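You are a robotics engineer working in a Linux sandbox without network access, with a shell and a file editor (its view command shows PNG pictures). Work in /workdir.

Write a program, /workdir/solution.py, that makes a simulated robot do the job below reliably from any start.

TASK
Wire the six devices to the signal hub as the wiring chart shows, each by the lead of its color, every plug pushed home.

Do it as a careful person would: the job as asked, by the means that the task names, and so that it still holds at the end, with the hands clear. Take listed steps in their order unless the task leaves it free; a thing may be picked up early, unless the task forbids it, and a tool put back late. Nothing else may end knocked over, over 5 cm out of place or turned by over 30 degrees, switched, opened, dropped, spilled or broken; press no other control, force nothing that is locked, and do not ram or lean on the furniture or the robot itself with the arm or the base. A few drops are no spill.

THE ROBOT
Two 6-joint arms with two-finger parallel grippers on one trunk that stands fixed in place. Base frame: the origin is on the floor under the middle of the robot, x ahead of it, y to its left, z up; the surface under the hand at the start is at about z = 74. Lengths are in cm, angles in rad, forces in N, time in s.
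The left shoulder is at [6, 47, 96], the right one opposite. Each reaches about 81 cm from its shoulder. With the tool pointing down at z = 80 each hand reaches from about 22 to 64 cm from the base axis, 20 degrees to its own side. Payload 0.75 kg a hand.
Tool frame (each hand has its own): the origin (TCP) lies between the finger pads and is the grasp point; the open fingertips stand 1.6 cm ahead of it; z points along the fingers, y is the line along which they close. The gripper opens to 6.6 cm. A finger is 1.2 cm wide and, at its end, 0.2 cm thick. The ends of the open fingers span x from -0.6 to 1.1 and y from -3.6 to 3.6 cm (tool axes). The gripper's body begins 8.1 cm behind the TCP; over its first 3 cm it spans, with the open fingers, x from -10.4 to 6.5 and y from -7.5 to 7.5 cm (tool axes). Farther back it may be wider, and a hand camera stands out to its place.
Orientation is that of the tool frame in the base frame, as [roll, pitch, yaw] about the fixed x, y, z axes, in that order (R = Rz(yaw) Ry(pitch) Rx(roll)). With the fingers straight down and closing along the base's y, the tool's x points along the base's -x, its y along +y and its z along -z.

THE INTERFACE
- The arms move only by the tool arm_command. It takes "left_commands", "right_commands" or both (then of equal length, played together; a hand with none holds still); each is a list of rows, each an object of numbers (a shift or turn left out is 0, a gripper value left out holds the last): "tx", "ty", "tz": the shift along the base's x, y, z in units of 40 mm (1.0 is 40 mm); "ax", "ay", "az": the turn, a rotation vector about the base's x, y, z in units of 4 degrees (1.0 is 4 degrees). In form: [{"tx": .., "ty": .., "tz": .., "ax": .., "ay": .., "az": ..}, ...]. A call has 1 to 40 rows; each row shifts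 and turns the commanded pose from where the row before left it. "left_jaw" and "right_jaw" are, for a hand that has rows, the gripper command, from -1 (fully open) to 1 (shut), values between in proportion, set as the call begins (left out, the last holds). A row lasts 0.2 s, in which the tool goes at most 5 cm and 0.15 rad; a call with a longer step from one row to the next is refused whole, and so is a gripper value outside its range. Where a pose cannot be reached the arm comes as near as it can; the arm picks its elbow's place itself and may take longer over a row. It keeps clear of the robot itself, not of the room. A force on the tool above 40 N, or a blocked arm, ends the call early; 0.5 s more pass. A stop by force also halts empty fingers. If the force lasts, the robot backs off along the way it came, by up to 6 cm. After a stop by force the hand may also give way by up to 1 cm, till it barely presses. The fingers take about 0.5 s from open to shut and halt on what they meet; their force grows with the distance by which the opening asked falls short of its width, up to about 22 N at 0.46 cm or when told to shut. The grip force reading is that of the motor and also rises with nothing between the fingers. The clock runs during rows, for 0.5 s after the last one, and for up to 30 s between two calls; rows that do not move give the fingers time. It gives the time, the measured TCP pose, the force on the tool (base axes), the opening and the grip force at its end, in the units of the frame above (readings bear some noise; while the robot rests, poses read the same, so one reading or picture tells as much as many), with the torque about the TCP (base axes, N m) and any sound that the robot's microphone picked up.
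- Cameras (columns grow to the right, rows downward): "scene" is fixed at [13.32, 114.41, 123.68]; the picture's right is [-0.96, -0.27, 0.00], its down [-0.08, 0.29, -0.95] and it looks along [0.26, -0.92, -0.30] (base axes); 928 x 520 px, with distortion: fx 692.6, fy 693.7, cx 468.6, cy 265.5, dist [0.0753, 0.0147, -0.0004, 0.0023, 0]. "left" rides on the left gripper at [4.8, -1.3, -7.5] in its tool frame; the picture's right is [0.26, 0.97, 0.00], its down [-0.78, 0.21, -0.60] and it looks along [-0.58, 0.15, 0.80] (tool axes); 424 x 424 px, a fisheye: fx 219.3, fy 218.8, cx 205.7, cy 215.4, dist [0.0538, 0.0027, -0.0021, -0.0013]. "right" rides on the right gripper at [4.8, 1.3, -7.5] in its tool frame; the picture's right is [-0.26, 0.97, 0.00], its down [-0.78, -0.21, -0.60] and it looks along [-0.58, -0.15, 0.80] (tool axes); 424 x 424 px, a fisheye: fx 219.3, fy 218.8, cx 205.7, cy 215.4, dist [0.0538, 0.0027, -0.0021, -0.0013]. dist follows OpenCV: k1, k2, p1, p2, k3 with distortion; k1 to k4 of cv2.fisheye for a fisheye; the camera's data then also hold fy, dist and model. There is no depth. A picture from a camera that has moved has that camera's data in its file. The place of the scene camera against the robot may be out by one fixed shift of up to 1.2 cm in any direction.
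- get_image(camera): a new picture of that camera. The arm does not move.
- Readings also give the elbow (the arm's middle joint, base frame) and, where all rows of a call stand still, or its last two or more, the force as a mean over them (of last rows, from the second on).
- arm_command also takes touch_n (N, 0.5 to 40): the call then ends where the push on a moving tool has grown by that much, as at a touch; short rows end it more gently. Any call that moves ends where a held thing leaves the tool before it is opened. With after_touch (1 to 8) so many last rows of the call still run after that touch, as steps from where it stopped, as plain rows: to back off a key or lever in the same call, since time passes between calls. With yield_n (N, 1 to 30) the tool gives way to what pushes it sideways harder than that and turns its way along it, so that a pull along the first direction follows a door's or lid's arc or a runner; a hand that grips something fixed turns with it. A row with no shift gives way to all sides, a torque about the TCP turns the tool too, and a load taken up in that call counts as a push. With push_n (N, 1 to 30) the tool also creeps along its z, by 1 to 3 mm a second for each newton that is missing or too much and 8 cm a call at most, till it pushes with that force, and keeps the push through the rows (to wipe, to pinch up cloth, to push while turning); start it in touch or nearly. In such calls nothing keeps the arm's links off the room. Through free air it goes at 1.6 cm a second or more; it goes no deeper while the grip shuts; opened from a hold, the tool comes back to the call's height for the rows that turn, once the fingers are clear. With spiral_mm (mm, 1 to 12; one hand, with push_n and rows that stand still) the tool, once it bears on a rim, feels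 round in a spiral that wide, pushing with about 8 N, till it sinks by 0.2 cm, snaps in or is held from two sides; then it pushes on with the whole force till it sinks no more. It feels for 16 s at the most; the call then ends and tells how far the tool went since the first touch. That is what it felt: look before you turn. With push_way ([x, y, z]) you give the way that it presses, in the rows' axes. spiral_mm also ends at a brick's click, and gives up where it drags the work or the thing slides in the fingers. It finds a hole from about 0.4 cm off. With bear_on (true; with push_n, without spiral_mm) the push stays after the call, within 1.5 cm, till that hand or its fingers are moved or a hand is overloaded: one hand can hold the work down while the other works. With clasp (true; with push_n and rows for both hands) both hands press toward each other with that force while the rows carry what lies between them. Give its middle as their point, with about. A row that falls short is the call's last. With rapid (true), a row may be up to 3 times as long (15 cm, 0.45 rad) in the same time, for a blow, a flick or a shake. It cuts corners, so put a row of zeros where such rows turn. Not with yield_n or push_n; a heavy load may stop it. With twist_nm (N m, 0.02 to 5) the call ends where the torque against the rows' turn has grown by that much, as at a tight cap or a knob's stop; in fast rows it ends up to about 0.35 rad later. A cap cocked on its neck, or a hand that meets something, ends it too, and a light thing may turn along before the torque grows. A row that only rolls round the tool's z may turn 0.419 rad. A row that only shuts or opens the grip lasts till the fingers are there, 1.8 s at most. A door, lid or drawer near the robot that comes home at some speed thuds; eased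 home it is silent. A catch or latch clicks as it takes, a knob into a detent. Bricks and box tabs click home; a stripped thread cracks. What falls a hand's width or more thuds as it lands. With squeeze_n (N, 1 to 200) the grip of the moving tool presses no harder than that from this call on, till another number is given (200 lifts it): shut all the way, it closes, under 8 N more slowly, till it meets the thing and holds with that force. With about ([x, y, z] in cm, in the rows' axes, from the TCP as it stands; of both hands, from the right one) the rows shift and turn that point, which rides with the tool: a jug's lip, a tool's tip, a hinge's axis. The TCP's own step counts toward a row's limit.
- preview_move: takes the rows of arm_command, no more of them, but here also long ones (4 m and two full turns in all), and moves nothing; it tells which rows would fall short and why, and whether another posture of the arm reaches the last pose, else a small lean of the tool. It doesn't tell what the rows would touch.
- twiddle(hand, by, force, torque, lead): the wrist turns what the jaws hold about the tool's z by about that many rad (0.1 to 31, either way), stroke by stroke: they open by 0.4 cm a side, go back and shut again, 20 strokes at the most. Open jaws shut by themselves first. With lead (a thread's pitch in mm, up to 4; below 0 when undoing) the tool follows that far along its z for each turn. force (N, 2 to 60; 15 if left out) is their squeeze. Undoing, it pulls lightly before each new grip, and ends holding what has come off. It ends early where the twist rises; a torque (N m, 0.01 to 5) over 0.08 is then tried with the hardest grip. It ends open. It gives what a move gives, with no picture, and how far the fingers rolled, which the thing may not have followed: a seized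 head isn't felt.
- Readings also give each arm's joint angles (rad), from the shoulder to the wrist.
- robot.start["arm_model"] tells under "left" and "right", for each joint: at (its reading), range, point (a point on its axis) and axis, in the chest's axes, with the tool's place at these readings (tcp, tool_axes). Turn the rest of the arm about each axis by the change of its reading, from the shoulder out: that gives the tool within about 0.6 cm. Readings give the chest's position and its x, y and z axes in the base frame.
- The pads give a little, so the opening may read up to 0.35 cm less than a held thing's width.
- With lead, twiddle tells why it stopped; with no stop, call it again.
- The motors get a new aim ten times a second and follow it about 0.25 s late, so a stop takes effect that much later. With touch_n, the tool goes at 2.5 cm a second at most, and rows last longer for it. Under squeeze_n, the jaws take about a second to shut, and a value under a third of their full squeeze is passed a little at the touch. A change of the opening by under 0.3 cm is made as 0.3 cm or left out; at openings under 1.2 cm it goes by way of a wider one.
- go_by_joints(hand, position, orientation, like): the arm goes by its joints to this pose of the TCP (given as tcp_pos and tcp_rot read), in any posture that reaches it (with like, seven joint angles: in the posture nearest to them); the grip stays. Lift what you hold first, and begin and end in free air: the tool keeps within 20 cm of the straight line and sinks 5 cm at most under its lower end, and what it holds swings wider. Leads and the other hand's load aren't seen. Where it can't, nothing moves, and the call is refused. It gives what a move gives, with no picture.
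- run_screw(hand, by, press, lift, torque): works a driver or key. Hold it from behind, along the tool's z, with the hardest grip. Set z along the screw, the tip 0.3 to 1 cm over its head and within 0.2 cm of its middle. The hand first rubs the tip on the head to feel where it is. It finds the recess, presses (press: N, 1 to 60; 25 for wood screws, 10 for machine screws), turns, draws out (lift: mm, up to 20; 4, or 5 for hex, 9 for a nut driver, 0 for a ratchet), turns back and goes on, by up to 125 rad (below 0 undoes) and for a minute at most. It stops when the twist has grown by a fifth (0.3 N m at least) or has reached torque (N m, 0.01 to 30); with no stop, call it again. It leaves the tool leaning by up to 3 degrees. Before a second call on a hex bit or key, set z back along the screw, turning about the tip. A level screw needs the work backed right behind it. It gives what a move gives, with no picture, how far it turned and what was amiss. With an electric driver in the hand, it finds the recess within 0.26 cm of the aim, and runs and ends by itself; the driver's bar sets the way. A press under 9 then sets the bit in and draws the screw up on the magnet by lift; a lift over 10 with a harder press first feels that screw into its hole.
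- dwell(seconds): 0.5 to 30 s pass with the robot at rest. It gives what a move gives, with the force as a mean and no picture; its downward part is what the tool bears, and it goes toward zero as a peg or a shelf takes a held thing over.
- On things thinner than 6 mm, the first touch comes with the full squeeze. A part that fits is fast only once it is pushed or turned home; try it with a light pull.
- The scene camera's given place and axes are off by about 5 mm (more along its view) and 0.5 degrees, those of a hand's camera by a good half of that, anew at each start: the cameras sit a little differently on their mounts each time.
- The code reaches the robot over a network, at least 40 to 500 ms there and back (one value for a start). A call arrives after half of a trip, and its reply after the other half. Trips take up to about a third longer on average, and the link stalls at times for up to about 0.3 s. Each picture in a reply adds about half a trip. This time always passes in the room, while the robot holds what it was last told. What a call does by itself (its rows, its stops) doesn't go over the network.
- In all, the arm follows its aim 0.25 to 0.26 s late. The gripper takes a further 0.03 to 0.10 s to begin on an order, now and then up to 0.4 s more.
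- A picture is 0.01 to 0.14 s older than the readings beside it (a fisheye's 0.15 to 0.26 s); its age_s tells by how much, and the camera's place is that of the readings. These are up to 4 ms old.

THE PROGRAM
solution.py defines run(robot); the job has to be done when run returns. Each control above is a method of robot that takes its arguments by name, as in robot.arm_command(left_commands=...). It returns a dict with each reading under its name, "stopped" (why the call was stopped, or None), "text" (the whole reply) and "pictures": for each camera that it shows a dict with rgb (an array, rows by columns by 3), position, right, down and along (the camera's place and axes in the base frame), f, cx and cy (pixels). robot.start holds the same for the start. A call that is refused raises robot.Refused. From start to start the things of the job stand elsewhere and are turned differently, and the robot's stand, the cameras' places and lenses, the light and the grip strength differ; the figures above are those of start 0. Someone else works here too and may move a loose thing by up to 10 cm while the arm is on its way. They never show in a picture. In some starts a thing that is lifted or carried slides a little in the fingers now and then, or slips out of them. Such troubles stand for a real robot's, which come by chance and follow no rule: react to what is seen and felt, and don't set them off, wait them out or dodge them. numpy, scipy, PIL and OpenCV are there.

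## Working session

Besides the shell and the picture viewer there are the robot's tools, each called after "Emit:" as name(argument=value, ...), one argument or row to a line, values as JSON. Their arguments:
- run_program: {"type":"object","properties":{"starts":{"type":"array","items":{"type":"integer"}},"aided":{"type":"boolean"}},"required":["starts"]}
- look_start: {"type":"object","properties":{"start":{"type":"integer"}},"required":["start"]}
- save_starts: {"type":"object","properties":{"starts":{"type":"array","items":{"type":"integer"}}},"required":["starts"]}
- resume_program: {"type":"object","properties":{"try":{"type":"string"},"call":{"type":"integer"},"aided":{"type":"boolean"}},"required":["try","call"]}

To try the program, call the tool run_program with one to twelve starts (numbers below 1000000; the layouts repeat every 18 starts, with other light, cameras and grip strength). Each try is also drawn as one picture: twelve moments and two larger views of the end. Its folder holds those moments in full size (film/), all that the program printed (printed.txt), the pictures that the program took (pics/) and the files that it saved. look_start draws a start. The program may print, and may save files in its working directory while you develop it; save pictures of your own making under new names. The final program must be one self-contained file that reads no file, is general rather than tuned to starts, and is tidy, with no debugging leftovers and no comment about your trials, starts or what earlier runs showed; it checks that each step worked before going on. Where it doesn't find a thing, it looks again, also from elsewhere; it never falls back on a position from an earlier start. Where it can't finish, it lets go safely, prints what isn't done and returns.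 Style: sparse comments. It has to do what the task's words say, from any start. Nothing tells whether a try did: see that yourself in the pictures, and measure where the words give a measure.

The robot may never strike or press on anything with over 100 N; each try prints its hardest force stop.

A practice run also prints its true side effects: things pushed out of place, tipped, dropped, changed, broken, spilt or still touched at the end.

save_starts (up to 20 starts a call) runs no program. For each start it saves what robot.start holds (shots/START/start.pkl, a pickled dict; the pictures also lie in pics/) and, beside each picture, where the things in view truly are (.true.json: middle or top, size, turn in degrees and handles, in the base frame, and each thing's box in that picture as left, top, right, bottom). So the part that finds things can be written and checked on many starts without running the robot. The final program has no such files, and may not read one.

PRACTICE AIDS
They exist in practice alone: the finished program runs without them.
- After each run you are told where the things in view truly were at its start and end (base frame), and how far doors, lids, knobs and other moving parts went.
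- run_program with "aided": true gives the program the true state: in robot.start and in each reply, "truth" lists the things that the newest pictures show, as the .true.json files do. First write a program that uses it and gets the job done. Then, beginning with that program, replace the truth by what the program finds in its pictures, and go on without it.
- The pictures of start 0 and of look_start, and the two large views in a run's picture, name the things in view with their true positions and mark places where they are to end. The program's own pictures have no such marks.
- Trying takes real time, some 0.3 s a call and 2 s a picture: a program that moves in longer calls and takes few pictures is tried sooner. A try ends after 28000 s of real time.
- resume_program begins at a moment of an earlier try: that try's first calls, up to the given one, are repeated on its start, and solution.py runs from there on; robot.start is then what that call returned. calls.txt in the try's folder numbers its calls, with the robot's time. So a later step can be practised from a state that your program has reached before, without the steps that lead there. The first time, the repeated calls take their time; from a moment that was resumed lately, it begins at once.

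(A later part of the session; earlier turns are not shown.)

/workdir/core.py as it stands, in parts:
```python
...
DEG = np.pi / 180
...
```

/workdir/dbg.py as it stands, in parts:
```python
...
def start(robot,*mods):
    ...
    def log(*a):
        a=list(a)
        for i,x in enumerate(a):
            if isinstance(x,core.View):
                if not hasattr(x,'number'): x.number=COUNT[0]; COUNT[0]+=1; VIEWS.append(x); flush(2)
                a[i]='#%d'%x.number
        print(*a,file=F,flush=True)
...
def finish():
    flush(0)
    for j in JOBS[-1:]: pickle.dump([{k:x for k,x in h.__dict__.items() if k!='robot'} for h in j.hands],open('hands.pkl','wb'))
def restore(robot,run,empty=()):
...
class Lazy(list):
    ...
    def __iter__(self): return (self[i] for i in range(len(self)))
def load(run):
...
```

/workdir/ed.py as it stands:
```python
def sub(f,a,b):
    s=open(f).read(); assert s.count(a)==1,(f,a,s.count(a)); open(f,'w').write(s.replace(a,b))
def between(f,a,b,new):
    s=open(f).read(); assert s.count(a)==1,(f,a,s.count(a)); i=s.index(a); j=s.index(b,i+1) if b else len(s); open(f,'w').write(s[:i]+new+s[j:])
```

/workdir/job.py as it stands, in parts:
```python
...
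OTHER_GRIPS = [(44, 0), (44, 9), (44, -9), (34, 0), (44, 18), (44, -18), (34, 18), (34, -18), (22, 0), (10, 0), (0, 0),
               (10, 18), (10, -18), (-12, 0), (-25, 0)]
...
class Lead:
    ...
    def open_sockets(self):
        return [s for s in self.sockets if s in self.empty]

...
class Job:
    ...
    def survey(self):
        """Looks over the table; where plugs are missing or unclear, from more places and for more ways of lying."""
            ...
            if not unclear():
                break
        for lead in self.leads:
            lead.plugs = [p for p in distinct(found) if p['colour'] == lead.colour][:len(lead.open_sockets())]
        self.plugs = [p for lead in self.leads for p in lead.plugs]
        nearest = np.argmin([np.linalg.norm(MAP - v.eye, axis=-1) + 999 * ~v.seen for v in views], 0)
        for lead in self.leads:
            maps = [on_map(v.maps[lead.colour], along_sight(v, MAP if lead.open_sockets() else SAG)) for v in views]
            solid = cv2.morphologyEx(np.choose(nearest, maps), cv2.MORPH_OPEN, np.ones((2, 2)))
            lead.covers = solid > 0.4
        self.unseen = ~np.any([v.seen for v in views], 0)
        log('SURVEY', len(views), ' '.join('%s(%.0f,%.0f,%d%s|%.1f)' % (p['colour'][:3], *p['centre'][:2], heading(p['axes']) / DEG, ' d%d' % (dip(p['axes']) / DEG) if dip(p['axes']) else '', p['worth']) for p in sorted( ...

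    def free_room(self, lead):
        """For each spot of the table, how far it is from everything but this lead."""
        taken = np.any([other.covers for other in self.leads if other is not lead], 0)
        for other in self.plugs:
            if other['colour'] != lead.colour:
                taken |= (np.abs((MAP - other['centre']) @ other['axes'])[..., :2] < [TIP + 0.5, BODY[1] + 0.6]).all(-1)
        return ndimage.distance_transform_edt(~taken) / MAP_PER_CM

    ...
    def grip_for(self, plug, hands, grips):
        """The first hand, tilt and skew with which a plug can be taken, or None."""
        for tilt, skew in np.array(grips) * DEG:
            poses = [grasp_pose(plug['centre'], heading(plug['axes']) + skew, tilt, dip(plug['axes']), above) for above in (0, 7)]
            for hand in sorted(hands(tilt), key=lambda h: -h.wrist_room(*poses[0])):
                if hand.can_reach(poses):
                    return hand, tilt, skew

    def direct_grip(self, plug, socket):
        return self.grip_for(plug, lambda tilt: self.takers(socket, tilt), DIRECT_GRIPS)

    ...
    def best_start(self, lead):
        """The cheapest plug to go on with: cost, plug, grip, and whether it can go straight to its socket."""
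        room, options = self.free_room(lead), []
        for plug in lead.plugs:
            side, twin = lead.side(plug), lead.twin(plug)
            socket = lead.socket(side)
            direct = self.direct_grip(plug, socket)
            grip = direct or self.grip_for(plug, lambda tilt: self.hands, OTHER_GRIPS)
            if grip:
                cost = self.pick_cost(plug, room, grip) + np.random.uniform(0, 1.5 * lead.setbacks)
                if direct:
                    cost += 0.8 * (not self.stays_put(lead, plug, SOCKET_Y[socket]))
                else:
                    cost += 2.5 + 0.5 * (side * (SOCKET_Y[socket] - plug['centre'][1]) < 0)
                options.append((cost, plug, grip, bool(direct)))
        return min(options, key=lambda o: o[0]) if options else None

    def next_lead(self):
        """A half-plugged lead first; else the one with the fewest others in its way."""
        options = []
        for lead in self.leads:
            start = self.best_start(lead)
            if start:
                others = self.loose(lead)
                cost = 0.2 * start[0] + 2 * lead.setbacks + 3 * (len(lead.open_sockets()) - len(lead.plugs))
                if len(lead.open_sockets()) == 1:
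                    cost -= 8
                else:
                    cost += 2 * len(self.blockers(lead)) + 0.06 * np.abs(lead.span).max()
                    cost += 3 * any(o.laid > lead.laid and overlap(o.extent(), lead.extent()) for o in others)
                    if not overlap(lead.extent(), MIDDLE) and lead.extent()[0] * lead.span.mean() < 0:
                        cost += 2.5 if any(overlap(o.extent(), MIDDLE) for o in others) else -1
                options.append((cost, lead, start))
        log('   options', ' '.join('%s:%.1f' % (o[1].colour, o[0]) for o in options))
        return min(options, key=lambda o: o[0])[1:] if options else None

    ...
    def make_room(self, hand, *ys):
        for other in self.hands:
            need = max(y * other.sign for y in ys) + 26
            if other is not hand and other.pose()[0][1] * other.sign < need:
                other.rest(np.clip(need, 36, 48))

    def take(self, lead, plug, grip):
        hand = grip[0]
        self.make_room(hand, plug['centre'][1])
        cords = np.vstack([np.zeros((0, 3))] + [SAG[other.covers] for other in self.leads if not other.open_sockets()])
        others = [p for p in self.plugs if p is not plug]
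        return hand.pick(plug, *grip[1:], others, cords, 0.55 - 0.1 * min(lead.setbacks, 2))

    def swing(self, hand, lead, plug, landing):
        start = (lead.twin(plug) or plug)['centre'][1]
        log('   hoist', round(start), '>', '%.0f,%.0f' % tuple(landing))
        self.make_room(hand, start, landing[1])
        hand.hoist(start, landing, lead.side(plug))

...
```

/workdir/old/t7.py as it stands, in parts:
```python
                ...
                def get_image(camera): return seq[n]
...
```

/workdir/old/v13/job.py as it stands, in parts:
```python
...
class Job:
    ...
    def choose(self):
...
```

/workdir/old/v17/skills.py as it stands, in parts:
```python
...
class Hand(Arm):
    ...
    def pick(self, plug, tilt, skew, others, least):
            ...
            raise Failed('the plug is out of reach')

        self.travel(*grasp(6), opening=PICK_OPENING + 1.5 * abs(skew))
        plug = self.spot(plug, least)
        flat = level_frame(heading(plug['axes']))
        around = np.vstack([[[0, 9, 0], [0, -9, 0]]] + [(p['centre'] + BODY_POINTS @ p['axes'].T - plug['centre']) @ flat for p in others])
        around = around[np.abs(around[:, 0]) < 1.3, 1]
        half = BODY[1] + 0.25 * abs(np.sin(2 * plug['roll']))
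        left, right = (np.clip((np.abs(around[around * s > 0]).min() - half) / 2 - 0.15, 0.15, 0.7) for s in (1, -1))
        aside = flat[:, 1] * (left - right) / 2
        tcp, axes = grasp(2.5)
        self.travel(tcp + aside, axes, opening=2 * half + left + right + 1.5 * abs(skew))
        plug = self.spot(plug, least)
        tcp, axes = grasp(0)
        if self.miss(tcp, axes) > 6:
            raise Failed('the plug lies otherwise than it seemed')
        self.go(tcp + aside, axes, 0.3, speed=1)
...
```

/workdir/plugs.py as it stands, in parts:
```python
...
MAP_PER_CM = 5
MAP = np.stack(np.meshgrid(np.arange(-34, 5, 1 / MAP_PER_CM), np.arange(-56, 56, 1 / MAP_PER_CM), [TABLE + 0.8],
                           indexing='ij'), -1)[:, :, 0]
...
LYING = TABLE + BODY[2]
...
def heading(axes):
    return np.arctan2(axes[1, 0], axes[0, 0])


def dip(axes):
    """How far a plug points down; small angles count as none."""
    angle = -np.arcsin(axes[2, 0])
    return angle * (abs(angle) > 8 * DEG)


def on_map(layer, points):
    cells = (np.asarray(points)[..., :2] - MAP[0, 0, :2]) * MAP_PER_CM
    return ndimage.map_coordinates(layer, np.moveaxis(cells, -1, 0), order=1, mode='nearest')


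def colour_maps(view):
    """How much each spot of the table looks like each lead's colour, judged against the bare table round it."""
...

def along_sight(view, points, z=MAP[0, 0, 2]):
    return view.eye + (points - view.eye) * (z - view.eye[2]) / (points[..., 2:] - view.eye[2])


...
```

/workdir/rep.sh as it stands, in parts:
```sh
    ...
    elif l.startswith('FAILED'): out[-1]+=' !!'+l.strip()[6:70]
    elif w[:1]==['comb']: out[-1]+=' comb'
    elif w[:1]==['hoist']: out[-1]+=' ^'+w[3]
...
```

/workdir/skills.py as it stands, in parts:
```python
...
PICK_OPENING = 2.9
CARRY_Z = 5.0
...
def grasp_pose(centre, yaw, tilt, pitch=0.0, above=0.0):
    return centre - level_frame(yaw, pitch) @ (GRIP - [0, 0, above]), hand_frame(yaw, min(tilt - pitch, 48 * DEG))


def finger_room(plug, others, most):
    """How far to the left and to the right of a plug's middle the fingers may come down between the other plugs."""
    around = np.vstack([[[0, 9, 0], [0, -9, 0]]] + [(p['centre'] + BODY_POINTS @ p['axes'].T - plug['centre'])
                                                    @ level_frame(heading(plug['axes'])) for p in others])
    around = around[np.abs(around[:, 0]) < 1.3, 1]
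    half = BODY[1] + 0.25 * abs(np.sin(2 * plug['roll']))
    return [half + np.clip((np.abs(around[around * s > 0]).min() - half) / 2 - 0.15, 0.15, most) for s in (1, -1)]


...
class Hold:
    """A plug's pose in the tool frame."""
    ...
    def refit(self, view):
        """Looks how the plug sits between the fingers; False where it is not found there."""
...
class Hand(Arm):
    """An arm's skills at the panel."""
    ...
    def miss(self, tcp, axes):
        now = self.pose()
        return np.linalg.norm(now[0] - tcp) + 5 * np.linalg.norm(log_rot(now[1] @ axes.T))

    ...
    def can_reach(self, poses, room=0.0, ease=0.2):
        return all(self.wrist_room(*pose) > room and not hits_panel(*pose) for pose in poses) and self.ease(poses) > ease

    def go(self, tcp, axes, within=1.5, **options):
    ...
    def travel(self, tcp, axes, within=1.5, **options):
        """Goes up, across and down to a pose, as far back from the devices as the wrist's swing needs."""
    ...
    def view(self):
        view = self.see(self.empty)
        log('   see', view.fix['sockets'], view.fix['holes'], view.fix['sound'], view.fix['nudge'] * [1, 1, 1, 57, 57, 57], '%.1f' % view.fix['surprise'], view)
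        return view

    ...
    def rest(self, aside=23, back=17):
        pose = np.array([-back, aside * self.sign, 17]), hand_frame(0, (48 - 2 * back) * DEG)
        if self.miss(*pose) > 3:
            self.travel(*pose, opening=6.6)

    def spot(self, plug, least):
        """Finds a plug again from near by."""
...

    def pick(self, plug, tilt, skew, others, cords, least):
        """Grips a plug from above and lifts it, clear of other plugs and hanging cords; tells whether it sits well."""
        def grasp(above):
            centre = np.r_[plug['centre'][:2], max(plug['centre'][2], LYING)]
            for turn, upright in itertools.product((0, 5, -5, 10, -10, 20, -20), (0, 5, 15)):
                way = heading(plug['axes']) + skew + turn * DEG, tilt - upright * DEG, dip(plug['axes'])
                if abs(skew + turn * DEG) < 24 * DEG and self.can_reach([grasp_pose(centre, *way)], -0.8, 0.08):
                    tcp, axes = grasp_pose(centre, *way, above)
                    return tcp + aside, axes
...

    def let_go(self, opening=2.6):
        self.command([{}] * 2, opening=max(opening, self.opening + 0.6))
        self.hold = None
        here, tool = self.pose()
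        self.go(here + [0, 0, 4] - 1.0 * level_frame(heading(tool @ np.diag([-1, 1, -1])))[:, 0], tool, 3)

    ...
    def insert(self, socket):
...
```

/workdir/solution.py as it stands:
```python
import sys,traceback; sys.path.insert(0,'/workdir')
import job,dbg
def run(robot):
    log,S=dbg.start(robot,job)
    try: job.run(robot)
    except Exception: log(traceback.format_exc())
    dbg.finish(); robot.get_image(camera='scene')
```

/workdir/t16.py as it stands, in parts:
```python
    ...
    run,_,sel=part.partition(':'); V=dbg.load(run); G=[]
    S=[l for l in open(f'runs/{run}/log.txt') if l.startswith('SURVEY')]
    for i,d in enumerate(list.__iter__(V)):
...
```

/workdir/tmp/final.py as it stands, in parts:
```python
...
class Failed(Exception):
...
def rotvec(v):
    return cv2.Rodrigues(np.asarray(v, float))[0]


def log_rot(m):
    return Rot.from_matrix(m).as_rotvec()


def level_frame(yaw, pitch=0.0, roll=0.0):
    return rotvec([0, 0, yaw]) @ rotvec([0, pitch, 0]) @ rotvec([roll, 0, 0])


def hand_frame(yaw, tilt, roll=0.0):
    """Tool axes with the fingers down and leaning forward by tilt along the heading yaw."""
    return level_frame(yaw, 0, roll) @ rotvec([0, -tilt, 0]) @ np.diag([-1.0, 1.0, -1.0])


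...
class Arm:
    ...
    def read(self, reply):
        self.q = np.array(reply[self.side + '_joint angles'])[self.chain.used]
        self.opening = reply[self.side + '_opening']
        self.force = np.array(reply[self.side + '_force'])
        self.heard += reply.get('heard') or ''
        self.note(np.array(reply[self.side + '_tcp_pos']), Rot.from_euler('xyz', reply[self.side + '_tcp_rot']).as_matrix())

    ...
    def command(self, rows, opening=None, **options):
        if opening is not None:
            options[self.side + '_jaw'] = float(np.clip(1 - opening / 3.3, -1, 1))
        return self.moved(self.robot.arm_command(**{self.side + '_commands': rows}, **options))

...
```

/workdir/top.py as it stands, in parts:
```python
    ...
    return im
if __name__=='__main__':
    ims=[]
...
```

View /workdir/tmp/m.png

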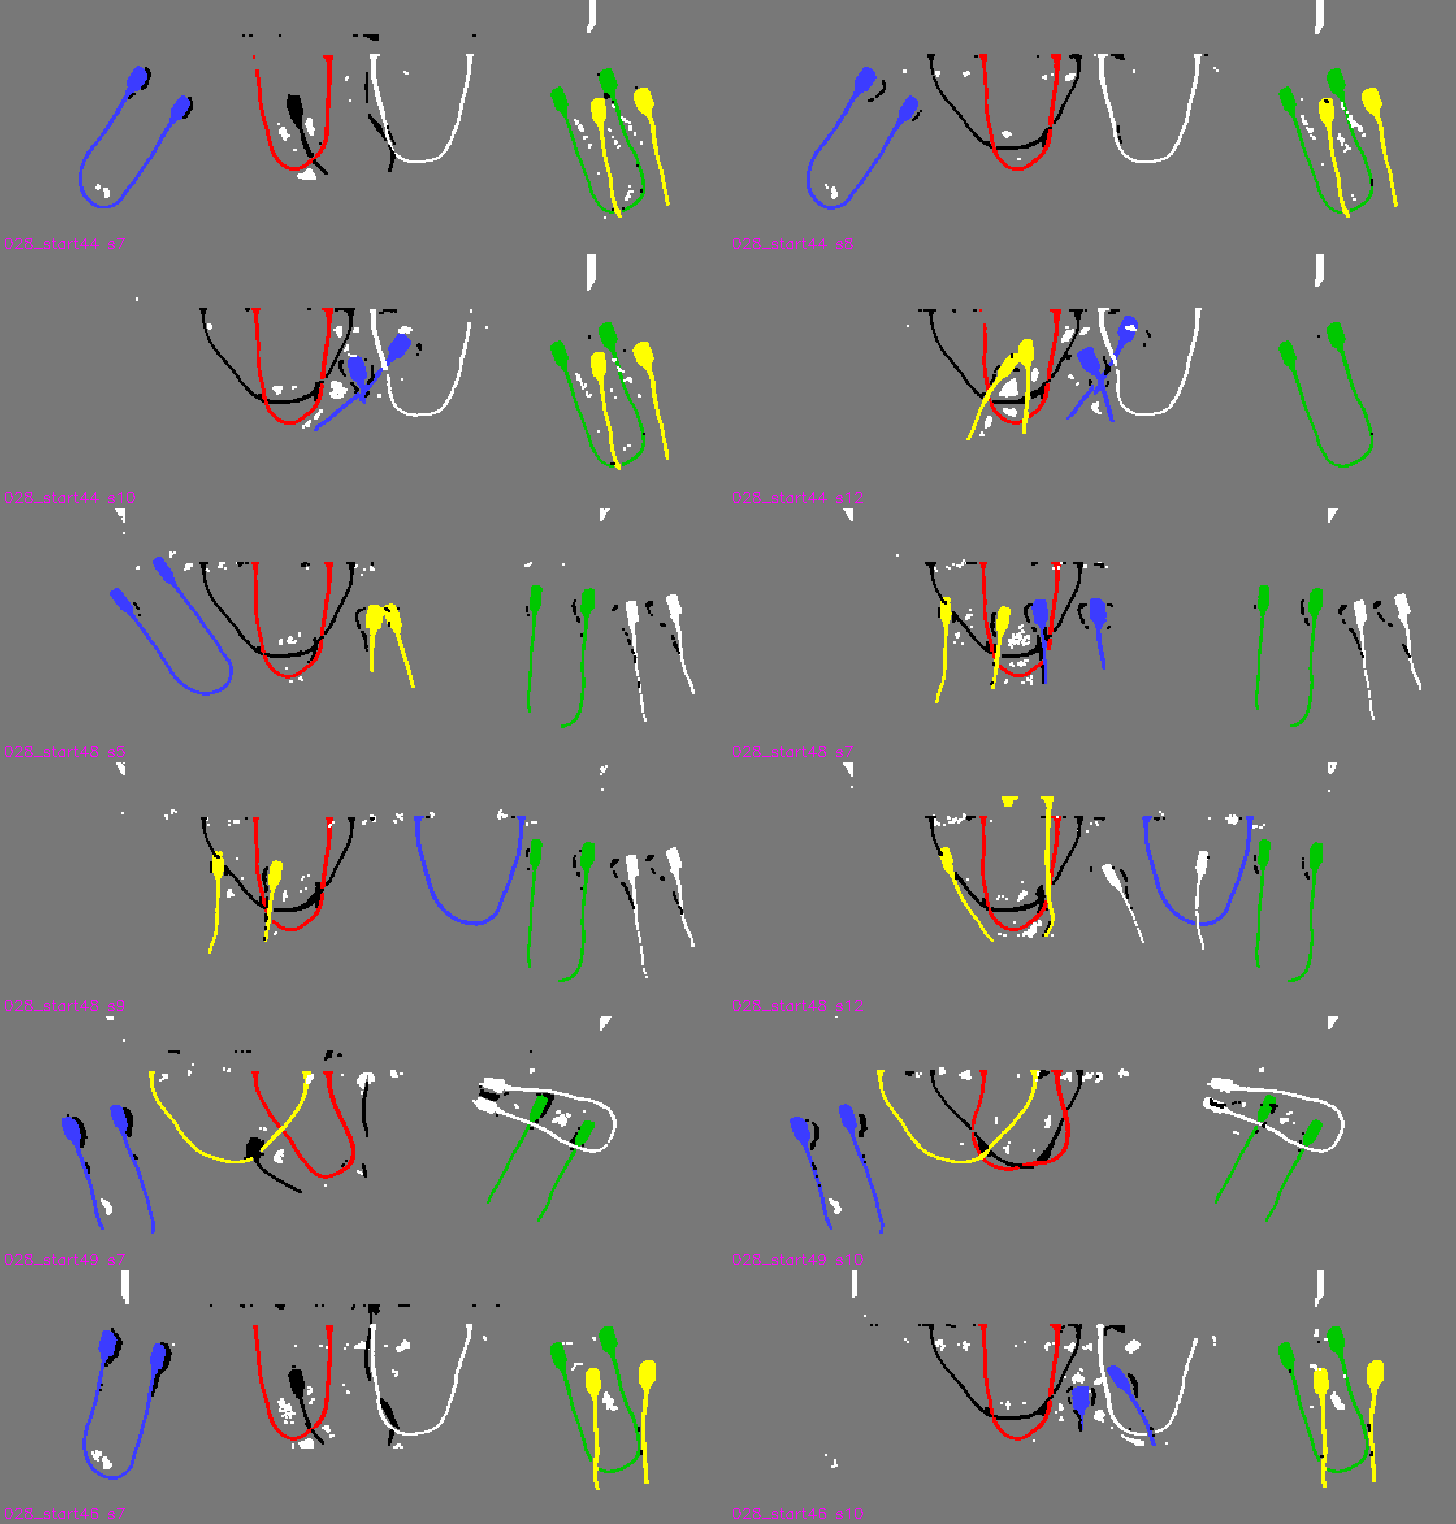

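```bash
cd /workdir && cat > t17.py <<'P'
import dbg,re,sys,glob,pickle
from job import *
from multiprocessing import Pool
def clean(m):
    mask=cv2.morphologyEx(m,cv2.MORPH_OPEN,np.ones((2,2)))>0.4
    _,lab,st,_=cv2.connectedComponentsWithStats(cv2.dilate(mask.astype(np.uint8),np.ones((3,3))))
    return mask&(np.hypot(st[:,2],st[:,3])>6*MAP_PER_CM)[lab]
def one(run):
    cv2.setNumThreads(1)
    V=dbg.load(run); L=open(f'runs/{run}/log.txt').read().split('\n'); G=[]; out=[]
    for i,d in enumerate(list.__iter__(V)):
        if d.get('survey',0)==1: G.append([])
        if d.get('survey',0): G[-1].append(i)
    idx=[i for i,l in enumerate(L) if l.startswith('SURVEY')]; seated={}
    for n,(i,j) in enumerate(zip(idx,idx[1:]+[len(L)])):
        blk=L[i:j]; act=next((l for l in blk if l.startswith('====')),None)
        if not act or n>=len(G): continue
        w=act.replace('[',' ').replace(']',' ').split(); col=w[2]
        k=next((k for k,l in enumerate(blk) if l.startswith('   shut')),None)
        done=[c for c in seated if len(seated[c])==2]
        if any(l.startswith('   seat') for l in blk): seated.setdefault(col,set()).add(w[6])
        if k is None or not done: continue
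        sp=[l for l in blk[:k] if l.startswith('   spot')][-1].replace('[',' ').replace(']',' ').split()
        c0=np.array(list(map(float,sp[1:4]))); flat=level_frame(float(sp[4])*DEG)
        views=[V[a] for a in G[n]]
        for v in views: v.maps,v.seen=colour_maps(v)
        nearest=np.argmin([np.linalg.norm(MAP-v.eye,axis=-1)+999*~v.seen for v in views],0)
        best=(9,'',0,0)
        for c in done:
            if c==col: continue
            P=(SAG[clean(np.choose(nearest,[on_map(v.maps[c],along_sight(v,SAG)) for v in views]))]-c0)@flat
            if len(P):
                d=np.hypot(np.maximum(np.abs(P[:,0]-1.0)-1.0,0),P[:,1]); a=d.argmin()
                best=min(best,(d[a],c,P[a,0],P[a,1]))
        hv=next((int(l.split('#')[1]) for l in blk[k:] if '#' in l),-1)
        out.append((best[0],run,n,col,c0[:2].round(),best[1],round(best[2],1),round(best[3],1),blk[k].split()[1],hv,'seat' if any(l.startswith('   seat') for l in blk) else '', 'F' if any(l.startswith('FAILED') and 'DROP' not in l for l in blk) else ''))
    return out
if __name__=='__main__':
    runs=[r[5:] for p in sys.argv[1:] for r in sorted(glob.glob(f'runs/{p}_start*'))]
    R=sorted(sum(Pool(4).map(one,runs),[]),key=lambda r:r[0]); print(len(runs),len(R),[sum(r[0]<t for r in R) for t in (.5,1,1.5,2,2.5,3)])
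    for r in R:
        if r[0]<2: print('%.1f'%r[0],*r[1:])
    pickle.dump(R,open('tmp/near.pkl','wb'))
P
nproc; time python3 t17.py 023 025 026
```

```text
2
24 304 [5, 11, 28, 47, 59, 72]
0.0 026_start33 14 blue [-9. -4.] white 1.9 0.0 1.38 131 seat 
0.1 025_start18 10 black [-15.  13.] yellow 1.9 -0.1 1.39 96  
0.2 026_start21 18 black [-10.   6.] red 2.0 -0.2 1.4 164 seat 
0.4 026_start24 14 blue [-14.  -5.] white 2.2 0.4 1.39 118  F
0.5 026_start21 19 black [-10.   0.] white 2.5 0.1 1.4 172 seat 
0.5 026_start29 4 black [-9. 15.] red 2.2 0.5 1.39 57 seat 
0.7 023_start12 14 blue [-14.   8.] black 0.1 -0.7 1.38 120 seat 
0.8 025_start39 13 blue [-13.  38.] black 1.7 -0.8 1.39 151  
0.9 026_start30 17 blue [-14.   9.] black 2.0 0.9 1.38 146 seat 
0.9 025_start19 15 blue [-14.   2.] black 2.4 0.9 1.4 132 seat 
1.0 026_start33 13 blue [-11.  -2.] white 2.8 -0.6 1.38 119 seat 
1.0 026_start26 14 yellow [-14.  15.] red 1.7 1.0 1.44 125 seat 
1.1 025_start19 11 yellow [-13.   4.] black 2.0 1.1 1.43 102 seat 
1.1 025_start19 14 blue [-9. -4.] white 1.5 1.1 1.4 124 seat 
1.1 023_start12 7 white [-13.  -3.] black 0.0 -1.1 1.4 68 seat 
1.1 025_start20 13 blue [-15.   1.] black 1.9 1.1 1.39 124 seat 
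1.1 023_start16 12 white [-13.  -3.] black -0.1 -1.1 1.4 132 seat 
1.2 025_start23 11 yellow [-13.  17.] black -0.2 1.2 1.38 108 seat 
1.2 023_start11 12 yellow [-13.  13.] black 0.2 1.2 1.38 118 seat 
1.2 026_start22 8 white [-13.  -3.] black 0.2 -1.2 1.38 79  
1.2 026_start29 7 white [-13.  -3.] black 0.1 -1.2 1.39 83  
1.3 026_start22 10 green [-16. -16.] white -1.0 -0.8 1.38 95  
1.3 026_start22 17 blue [-15.   1.] black 1.5 1.3 1.38 153 seat 
1.4 025_start31 10 black [-11.   6.] red 2.6 -1.3 1.39 94 seat 
1.4 026_start30 14 yellow [-11.   2.] black 0.7 1.4 1.38 124 seat 
1.4 026_start26 18 red [-13.  23.] yellow 3.3 -0.5 1.99 188  
1.4 025_start31 15 blue [-11. -12.] green -0.2 1.4 1.58 132 seat 
1.5 025_start23 4 black [-16.  14.] red -0.8 -1.2 1.38 53 seat 
1.6 023_start16 7 black [-15.  10.] yellow 3.5 0.4 1.4 84 seat 
1.6 026_start28 16 yellow [-9. 15.] red -0.3 1.5 1.39 150 seat 
1.6 025_start18 8 white [-6.  2.] red 2.7 1.5 1.39 80 seat 
1.7 026_start30 12 green [-4. -5.] white 2.1 1.7 1.4 110 seat 
1.7 025_start20 15 yellow [-12.  15.] red -1.1 1.3 1.39 140  
1.7 026_start22 13 yellow [-14.  24.] black 3.7 0.2 1.38 120 seat 
1.8 023_start11 11 yellow [-11.  25.] black 2.8 -1.5 1.38 110 seat 
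1.8 025_start39 11 yellow [-9.  1.] black 1.8 1.8 1.39 135 seat 
1.8 026_start33 16 black [-11.   2.] white -1.7 -0.6 1.38 149 seat 
1.8 026_start24 9 white [-6. -3.] green 1.6 -1.8 1.39 84 seat 
1.8 025_start20 14 blue [-15.  -7.] white 3.2 1.4 1.39 132 seat 
1.8 026_start24 11 blue [-10.   8.] red -0.2 -1.8 1.78 98  F
1.9 026_start33 9 white [-10. -12.] green -1.6 0.9 1.38 84 seat 
1.9 025_start25 8 yellow [-11.  25.] black 2.8 -1.7 1.39 110 seat 
1.9 026_start29 10 blue [-15.   1.] white 2.5 -1.8 1.39 106 seat 
1.9 023_start11 7 blue [-11.   8.] red -0.2 -1.9 1.38 74 seat 
1.9 025_start20 16 yellow [-11.  25.] black 2.4 -1.9 1.39 146 seat 
2.0 026_start29 15 yellow [-11.  19.] red 2.6 -1.9 1.39 146 seat 
2.0 025_start35 15 yellow [-16.  23.] black 3.9 -0.5 1.39 132 seat 
real	0m33.627s
user	1m0.123s
sys	0m1.691s
```

```bash
cd /workdir && python3 - <<'P'
from ed import *
between('skills.py',"    def pick(self, plug, tilt, skew, others, cords, least):","    def let_go(self",'''    def grip(self, plug, tilt, skew, others, least):
        """Grips a plug from above, the fingers clear of the other plugs."""
        def grasp(above, aside=0.0):
            centre = np.r_[plug['centre'][:2], max(plug['centre'][2], LYING)] + aside * level_frame(heading(plug['axes']))[:, 1]
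            for turn, upright in itertools.product((0, 5, -5, 10, -10, 20, -20), (0, 5, 15)):
                way = heading(plug['axes']) + skew + turn * DEG, tilt - upright * DEG, dip(plug['axes'])
                if abs(skew + turn * DEG) < 24 * DEG and self.can_reach([grasp_pose(centre, *way)], -0.8, 0.08):
                    return grasp_pose(centre, *way, above)
            raise Failed('the plug is out of reach')

        self.travel(*grasp(6), opening=PICK_OPENING + 1.5 * abs(skew))
        plug = self.spot(plug, least)
        left, right = finger_room(plug, others)
        self.travel(*grasp(2.5, (left - right) / 2), opening=left + right + 1.5 * abs(skew))
        plug = self.spot(plug, least)
        pose = grasp(0, (left - right) / 2)
        if self.miss(*pose) > 6:
            raise Failed('the plug lies otherwise than it seemed')
        self.go(*pose, 0.3, speed=1)
        self.command([{}] * 3, opening=0)
        here, tool = self.pose()
        log('   shut', self.opening, here - pose[0], '%.1f %.1f' % (left, right))
        if not 1.1 < self.opening < 2.1:
            raise Failed('the grip missed')
        square = level_frame(heading(tool @ np.diag([-1, 1, -1])), dip(plug['axes']))
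        pitch = log_rot(hand_frame(0, 0) @ tool.T @ square)[1]
        self.hold = Hold(plug['colour'], tool.T @ (plug['centre'] - here) * [1, 0, 1],
                         hand_frame(0, 0).T @ rotvec([0, pitch, 0]))

    def lift(self):
        """Lifts the gripped plug; tells whether it sits well."""
        here, tool = self.pose()
        self.go([min(here[0], -5), here[1], CARRY_Z], tool, 3)
        return self.hold.refit(self.view())

    def slide(self, shift):
        """Moves the gripped plug along the table and leaves it there."""
        here, tool = self.pose()
        self.go(here + shift + [0, 0, 0.3], tool, 3, speed=1)
        self.let_go()

''')
sub('skills.py',"def finger_room(plug, others, most):","def finger_room(plug, others):")
sub('skills.py',"0.15, most) for s","0.15, 0.7) for s")
sub('plugs.py',"def along_sight(",'''def long_parts(layer):
    """Where a colour map shows a lead, without specks and short shadows."""
    mask = cv2.morphologyEx(layer, cv2.MORPH_OPEN, np.ones((2, 2))) > 0.4
    _, labels, boxes, _ = cv2.connectedComponentsWithStats(cv2.dilate(mask.astype(np.uint8), np.ones((3, 3))))
    return mask & (np.hypot(boxes[:, 2], boxes[:, 3]) > 6 * MAP_PER_CM)[labels]


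def along_sight(''')
sub('job.py',"""            solid = cv2.morphologyEx(np.choose(nearest, maps), cv2.MORPH_OPEN, np.ones((2, 2)))
            lead.covers = solid > 0.4
""","""            lead.covers = long_parts(np.choose(nearest, maps))
            if not lead.open_sockets():
                lead.covers &= np.abs(MAP[..., 1] - lead.span.mean()) < np.ptp(lead.span) / 2 + 3
""")
between('job.py',"    def take(self, lead, plug, grip):","    def swing(",'''    def way_out(self, lead, plug, grip):
        """A shift that takes a plug from under a plugged cord, which the fingers would catch; None where none is needed."""
        cords = np.any([other.covers & (not other.open_sockets()) for other in self.leads], 0)
        clear, room = ndimage.distance_transform_edt(~cords) / MAP_PER_CM, self.free_room(lead)
        front = plug['centre'] + np.outer([-0.5, 0.5, 1.5, 2.2], plug['axes'][:, 0])
        shifts = np.array([[x, y, 0] for x in np.arange(-4, 2.1, 0.5) for y in np.arange(-4, 4.1, 0.5)])
        gain = (np.minimum(on_map(room, front + shifts[:, None]).min(1), 2.6) - 0.12 * np.linalg.norm(shifts, axis=1)
                - 9 * (plug['centre'][0] + shifts[:, 0] > -5))
        log('   cord at %.1f' % on_map(clear, front).min())
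        if cords.any() and on_map(clear, front).min() < 1.4:
            hand, tilt, skew = grip
            for shift in shifts[np.argsort(-gain)[:40]]:
                if hand.can_reach([grasp_pose(plug['centre'] + shift, heading(plug['axes']) + skew, tilt)], 0, 0.15):
                    return shift

    def take(self, lead, plug, grip):
        hand, others, least = grip[0], [p for p in self.plugs if p is not plug], 0.55 - 0.1 * min(lead.setbacks, 2)
        self.make_room(hand, plug['centre'][1])
        hand.grip(plug, *grip[1:], others, least)
        shift = self.way_out(lead, plug, grip)
        if shift is not None:
            log('   slide', shift)
            hand.slide(shift)
            hand.grip(dict(plug, centre=plug['centre'] + shift), *grip[1:], others, least)
        return hand.lift()

''')
sub('job.py',"cost += 2.5 + 0.5 * (side","cost += 2.5 + 2 * (side")
sub('job.py',"0.06 * np.abs(lead.span).max()","0.3 * np.abs(lead.span).max()")
sub('job.py',"cost -= 8\n","cost -= 4\n")
sub('rep.sh',"w[:1]==['comb']: out[-1]+=' comb'","w[:1]==['slide']: out[-1]+=' slide%s,%s'%tuple(w[1:3])")
P
cat > e7.py <<'P'
import sys,traceback; sys.path.insert(0,'/workdir')
import job,dbg
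from job import *
def run(robot):
    log,S=dbg.start(robot,job)
    try:
        j=dbg.restore(robot,'028_start49',{2})
        for h in j.hands: h.rest(); h.view()
        j.survey(); log(j.next_lead())
        for p in j.plugs: log(p['centre'],p['axes'],p['worth'])
    except Exception: log(traceback.format_exc())
    dbg.finish(); robot.get_image(camera='scene')
P
cp e7.py solution.py; tail -3 runs/027_start49/calls.txt; sed -n 1,3p runs/027_start49/calls.txt
```

```text
813 1523.9 s arm_command
814 1525.7 s arm_command
815 1528.8 s arm_command
1 3.2 s arm_command
2 3.5 s get_image
3 6.6 s arm_command
```

Emit:
resume_program(
  try="027_start49",
  call=815,
)

```text
start 49: the program ran to its end; ended at 1536 s after 7 calls; force stops 7, the hardest at 40 N; side effects: none; picture: runs/029_start49/film.png
truly, at the start (base frame, cm): yellow lead middle [28.6, -11.0, 74.5]; yellow plug middle [40.1, -5.4, 74.7], turned -82.0 degrees; yellow plug middle [40.9, -13.4, 74.8], turned -81.0 degrees; black lead middle [34.6, -16.9, 74.4]; black plug middle [47.2, -18.7, 74.7], turned -115.0 degrees; black plug middle [43.7, -25.8, 74.7], turned -117.0 degrees; red lead middle [35.5, 17.0, 74.3]; red plug middle [48.9, 17.8, 74.7], turned -120.0 degrees; red plug middle [44.9, 10.9, 74.7], turned -120.0 degrees; white lead middle [35.9, -7.9, 74.4]; white plug middle [46.5, -1.0, 74.7], turned -77.0 degrees; white plug middle [48.7, -8.7, 74.7], turned -78.0 degrees; blue lead middle [27.8, 24.4, 74.3]; blue plug middle [39.2, 30.1, 74.7], turned -82.0 degrees; blue plug middle [40.3, 22.2, 74.7], turned -82.0 degrees; green lead middle [30.2, -29.0, 74.3]
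truly, at the end (base frame, cm): yellow lead middle [40.0, 16.5, 76.1]; yellow plug middle [50.4, 28.5, 78.5], turned -89.0 degrees; yellow plug middle [50.4, 4.5, 78.5], turned -90.0 degrees; black lead middle [39.9, 9.2, 76.1]; black plug middle [50.4, 20.5, 78.5], turned -91.0 degrees; black plug middle [50.4, -2.3, 78.5], turned -90.0 degrees; red lead middle [40.7, 10.8, 76.2]; red plug middle [48.6, 15.8, 75.2], turned -69.0 degrees; red plug middle [50.4, 1.1, 78.5], turned -91.0 degrees; white lead middle [38.9, -13.4, 76.3]; white plug middle [50.4, -20.5, 78.5], turned 90.0 degrees; white plug middle [50.4, -5.7, 78.5], turned 90.0 degrees; blue lead middle [39.1, -20.5, 76.0]; blue plug middle [50.4, -12.5, 78.5], turned -90.0 degrees; blue plug middle [50.4, -28.5, 78.5], turned -90.0 degrees; green lead middle [40.8, -22.8, 76.0]
```

```bash
cd /workdir; cat runs/029_start49/log.txt | cut -c1-200 | tail -22; rm -f tmp/m.png; cat sv.py; cat vw.py
```

```text
       [ 1.52,  0.15,  0.65],
       [ 1.52,  0.3 ,  0.65],
       [ 1.52,  0.45,  0.65],
       [-1.46, -0.7 , -0.23],
       [-1.46, -0.7 , -0.  ],
       [-1.46, -0.7 ,  0.23],
       [-1.46, -0.7 ,  0.45],
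       [ 1.43,  0.71, -0.45],
       [ 1.43,  0.71, -0.23],
       [ 1.43,  0.71,  0.  ],
       [ 1.43,  0.71,  0.23],
       [ 1.43,  0.71,  0.46],
       [-2.08,  0.36, -0.18],
       [-2.27,  0.33, -0.16],
       [-2.47,  0.29, -0.15],
       [-2.67,  0.26, -0.13],
       [-2.27, -0.35,  0.09],
       [-2.47, -0.32,  0.08],
       [-2.67, -0.28,  0.07]]), 'hidden': 0.0, 'share': 0.9423076923076923, 'worth': 0.8496160845343883, 'range': 32.97777053345495}, (<skills.Hand object at 0x7f39c15702f0>, 0.767944870877505, 0.0), 
[-3.23 19.67 -3.78] [[ 0.92 -0.39  0.05]
 [ 0.39  0.92  0.02]
 [-0.06 -0.    1.  ]] 0.8496160845343883
import dbg,sys
from plugs import *
from vw import *
def drawfit(v):
    def d(im,tr):
        for f in getattr(v,'plugs',[]):
            for p,g in zip(v.project(f['centre']+f['points']@f['axes'].T),f['good']):
                cv2.circle(im,tr(p),12,(0,255,255) if g else (255,0,255),-1,shift=4)
    return d
if __name__=='__main__':
    ims=[]; full=len(sys.argv)>2 and 'f' in sys.argv[2]
    for part in sys.argv[1].split(';'):
        run,idx=part.split(':'); V=dbg.load(run)
        for i in map(int,idx.split(',')):
            ims.append(show(V[i],f'{run[4:]} #{i}',(0,0,424,424) if full else (102,170,342,410),1 if full else 1.7,drawfit(V[i])))
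    save(ims,min(len(ims),4))
import sys,pickle,numpy as np,cv2
from core import *
def tile(ims,cols):
    while len(ims)%cols: ims.append(np.zeros_like(ims[0]))
    return np.vstack([np.hstack(ims[i:i+cols]) for i in range(0,len(ims),cols)])
def show(v,tag='',crop=(112,150,332,370),k=2,draw=None,gamma=.8):
    im=(255*(np.clip(v.rgb,0,255)/255)**gamma).astype(np.uint8)
    im=cv2.resize(im,None,fx=k,fy=k,interpolation=cv2.INTER_CUBIC)
    if draw: draw(im,lambda uv:tuple(int(round(16*((a+.5)*k-.5))) for a in uv))
    im=im[::-1,::-1]
    x0,y0,x1,y1=[int(c*k) for c in crop]; im=im[y0:y1,x0:x1].copy()
    cv2.putText(im,tag,(3,14),0,.5,(255,0,255),1); return im
def save(ims,cols,f='tmp/m.png'): cv2.imwrite(f,tile(list(ims),cols)[...,::-1])
```

```bash
cd /workdir && cat > t18.py <<'P'
import dbg,pickle,job
from job import *
j=job.Job.__new__(job.Job); j.empty={2}; j.hands=[]
for d in pickle.load(open('runs/028_start49/hands.pkl','rb')):
    h=Hand.__new__(Hand); h.__dict__.update(d); j.hands.append(h)
for x in (-2.2,-2.7,-3.2,-4,-5):
  for pitch in (-15,0,10,20,40,60):
    row=[]
    for yaw in (-90,-45,-20,0,21,45,90,135,180):
        p=dict(centre=np.array([x,19.7,LYING+0.02*max(pitch,0)]),axes=level_frame(yaw*DEG,pitch*DEG))
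        g=j.direct_grip(p,2); o=j.grip_for(p,lambda t:j.hands,OTHER_GRIPS)
        row.append('D' if g else 'o' if o else '.')
    print(x,pitch,''.join(row),end=' | ')
  print()
P
python3 t18.py; rm -f tmp/m.png; python3 - <<'P'
import cv2,numpy as np
ims=[cv2.resize(cv2.imread(f'/workdir/runs/027_start49/pics/{n}.png')[a:a+160,b:b+160],None,fx=3,fy=3,interpolation=cv2.INTER_CUBIC) for n,a,b in (('781_left',80,100),('735_left',20,200),('786_left',60,80))]
cv2.imwrite('/workdir/tmp/m.png',np.hstack(ims))
P
```

```text
-2.2 -15 .DDDDD... | -2.2 0 ..DDD.... | -2.2 10 ........o | -2.2 20 ........o | -2.2 40 ........o | -2.2 60 ........D | 
-2.7 -15 .DDDDD... | -2.7 0 ..DDDD..o | -2.7 10 ........o | -2.7 20 ........o | -2.7 40 .......oo | -2.7 60 .......oD | 
-3.2 -15 .DDDDD... | -3.2 0 ..DDDD..o | -3.2 10 ........o | -3.2 20 ........o | -3.2 40 .......oo | -3.2 60 .......oD | 
-4 -15 .DDDDD... | -4 0 ..DDDD..o | -4 10 ...D....o | -4 20 ........o | -4 40 .......oo | -4 60 .......oD | 
-5 -15 .DDDDD... | -5 0 ..DDDD..o | -5 10 ..DDDD..o | -5 20 ........o | -5 40 .......oo | -5 60 .......oD | 
```

View /workdir/tmp/m.png

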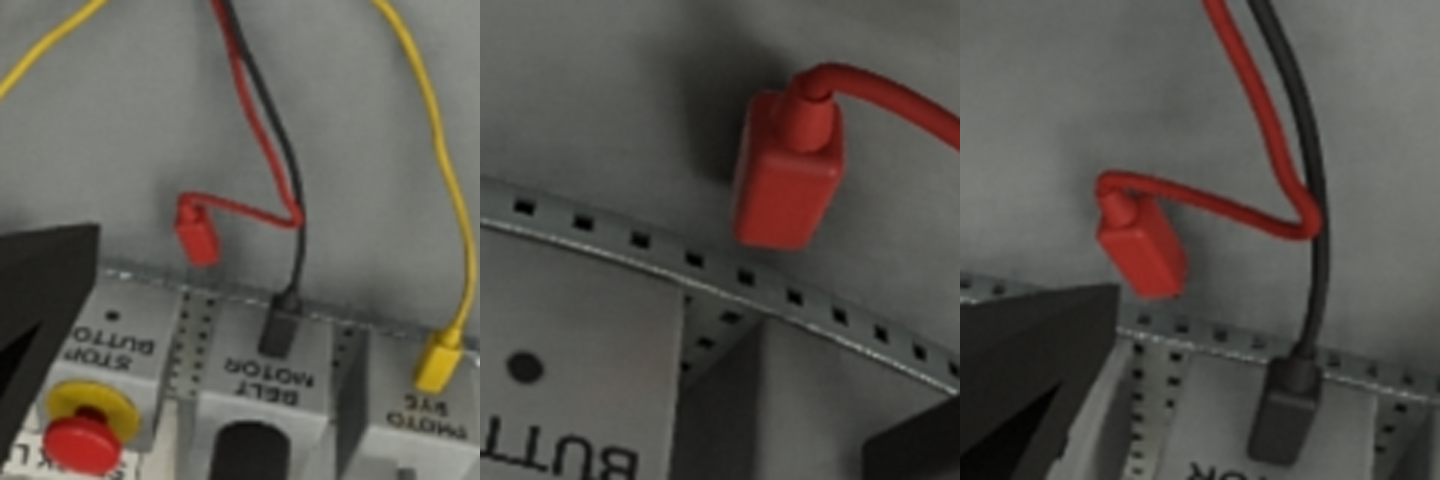

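```bash
cd /workdir && ls && wc -l core.py plugs.py chart.py skills.py job.py && cat stub.py && cat e7.py && cat dbg.py
```

```text
__pycache__
build.py
chart.py
core.py
dbg.py
e1.py
e2.py
e3.py
e4.py
e5.py
e6.py
e7.py
ed.py
job.py
k1.py
k2.py
k3.py
mont.py
old
pics
plugs.py
rep.sh
runs
sheet.py
shots
skills.py
solution.py
st1.py
start0
stub.py
sv.py
t1.py
t10.py
t11.py
t12.py
t13.py
t14.py
t15.py
t16.py
t17.py
t18.py
t2.py
t3.py
t4.py
t5.py
t6.py
t7.py
t8.py
t9.py
tmp
top.py
vw.py
  522 core.py
  236 plugs.py
  114 chart.py
  373 skills.py
  398 job.py
 1643 total
import sys,traceback; sys.path.insert(0,'/workdir')
import job,dbg
def run(robot):
    log,S=dbg.start(robot,job)
    try: job.run(robot)
    except Exception: log(traceback.format_exc())
    dbg.finish(); robot.get_image(camera='scene')
import sys,traceback; sys.path.insert(0,'/workdir')
import job,dbg
from job import *
def run(robot):
    log,S=dbg.start(robot,job)
    try:
        j=dbg.restore(robot,'028_start49',{2})
        for h in j.hands: h.rest(); h.view()
        j.survey(); log(j.next_lead())
        for p in j.plugs: log(p['centre'],p['axes'],p['worth'])
    except Exception: log(traceback.format_exc())
    dbg.finish(); robot.get_image(camera='scene')
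import sys,os,pickle,numpy as np,skills,core
np.set_printoptions(precision=2,suppress=True,linewidth=200,legacy='1.25')
VIEWS=[]; COUNT=[0]; OUT=[]
def flush(keep):
    if not OUT: OUT.append(open('views.pkl','wb'))
    while len(VIEWS)>keep:
        v=VIEWS.pop(0)
        d={k:x for k,x in v.__dict__.items() if k not in ('gray','fingers','maps','seen')}; d['rgb']=v.rgb.astype(np.uint8); pickle.dump(d,OUT[0]); OUT[0].flush()
def start(robot,*mods):
    F=open('log.txt','w')
    def log(*a):
        a=list(a)
        for i,x in enumerate(a):
            if isinstance(x,core.View):
                if not hasattr(x,'number'): x.number=COUNT[0]; COUNT[0]+=1; VIEWS.append(x); flush(2)
                a[i]='#%d'%x.number
        print(*a,file=F,flush=True)
    for m in (skills,)+mods: m.log=log
    for m in mods:
        if hasattr(m,'Job') and not hasattr(m.Job,'begin0'):
            m.Job.begin0=m.Job.begin; m.Job.begin=lambda s:(JOBS.append(s),s.begin0())[1]
    try: S=int(os.getcwd().split('start')[-1].split('_')[0])
    except ValueError: S=-1
    return log,S
JOBS=[]
def finish():
    flush(0)
    for j in JOBS[-1:]: pickle.dump([{k:x for k,x in h.__dict__.items() if k!='robot'} for h in j.hands],open('hands.pkl','wb'))
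def restore(robot,run,empty=()):
    import job
    j=job.Job.__new__(job.Job); init=skills.Hand.__init__; skills.Hand.__init__=lambda s,*a:None; j.__init__(robot); skills.Hand.__init__=init
    j.empty.clear(); j.empty.update(empty)
    for h,d in zip(j.hands,pickle.load(open(f'/workdir/runs/{run}/hands.pkl','rb'))):
        h.__dict__.update(d); h.robot=robot; h.empty=j.empty; h.hold=None; h.lead=np.zeros(6); h.read(robot.start)
    W={'yellow': (0, 3),'black': (1, 5),'red': (2, 4),'white': (9, 6),'blue': (10, 8),'green': (11, 7)}
    j.leads=[job.Lead(c,s,j.empty) for c,s in W.items()]
    return j
class Lazy(list):
    def __getitem__(self,i):
        if isinstance(i,slice): return [self[j] for j in range(*i.indices(len(self)))]
        v=core.View.__new__(core.View); v.__dict__.update(list.__getitem__(self,i)); v.rgb=v.rgb.astype(np.float32); v.gray=v.rgb.mean(2); v.mask_fingers(); return v
    def __iter__(self): return (self[i] for i in range(len(self)))
def load(run):
    D=[]; f=open(f'/workdir/runs/{run}/views.pkl','rb')
    while True:
        try: d=pickle.load(f)
        except Exception: break
        D+=d if isinstance(d,list) else [d]
    for d in D: d.pop('maps',0)
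    return Lazy(D)
```

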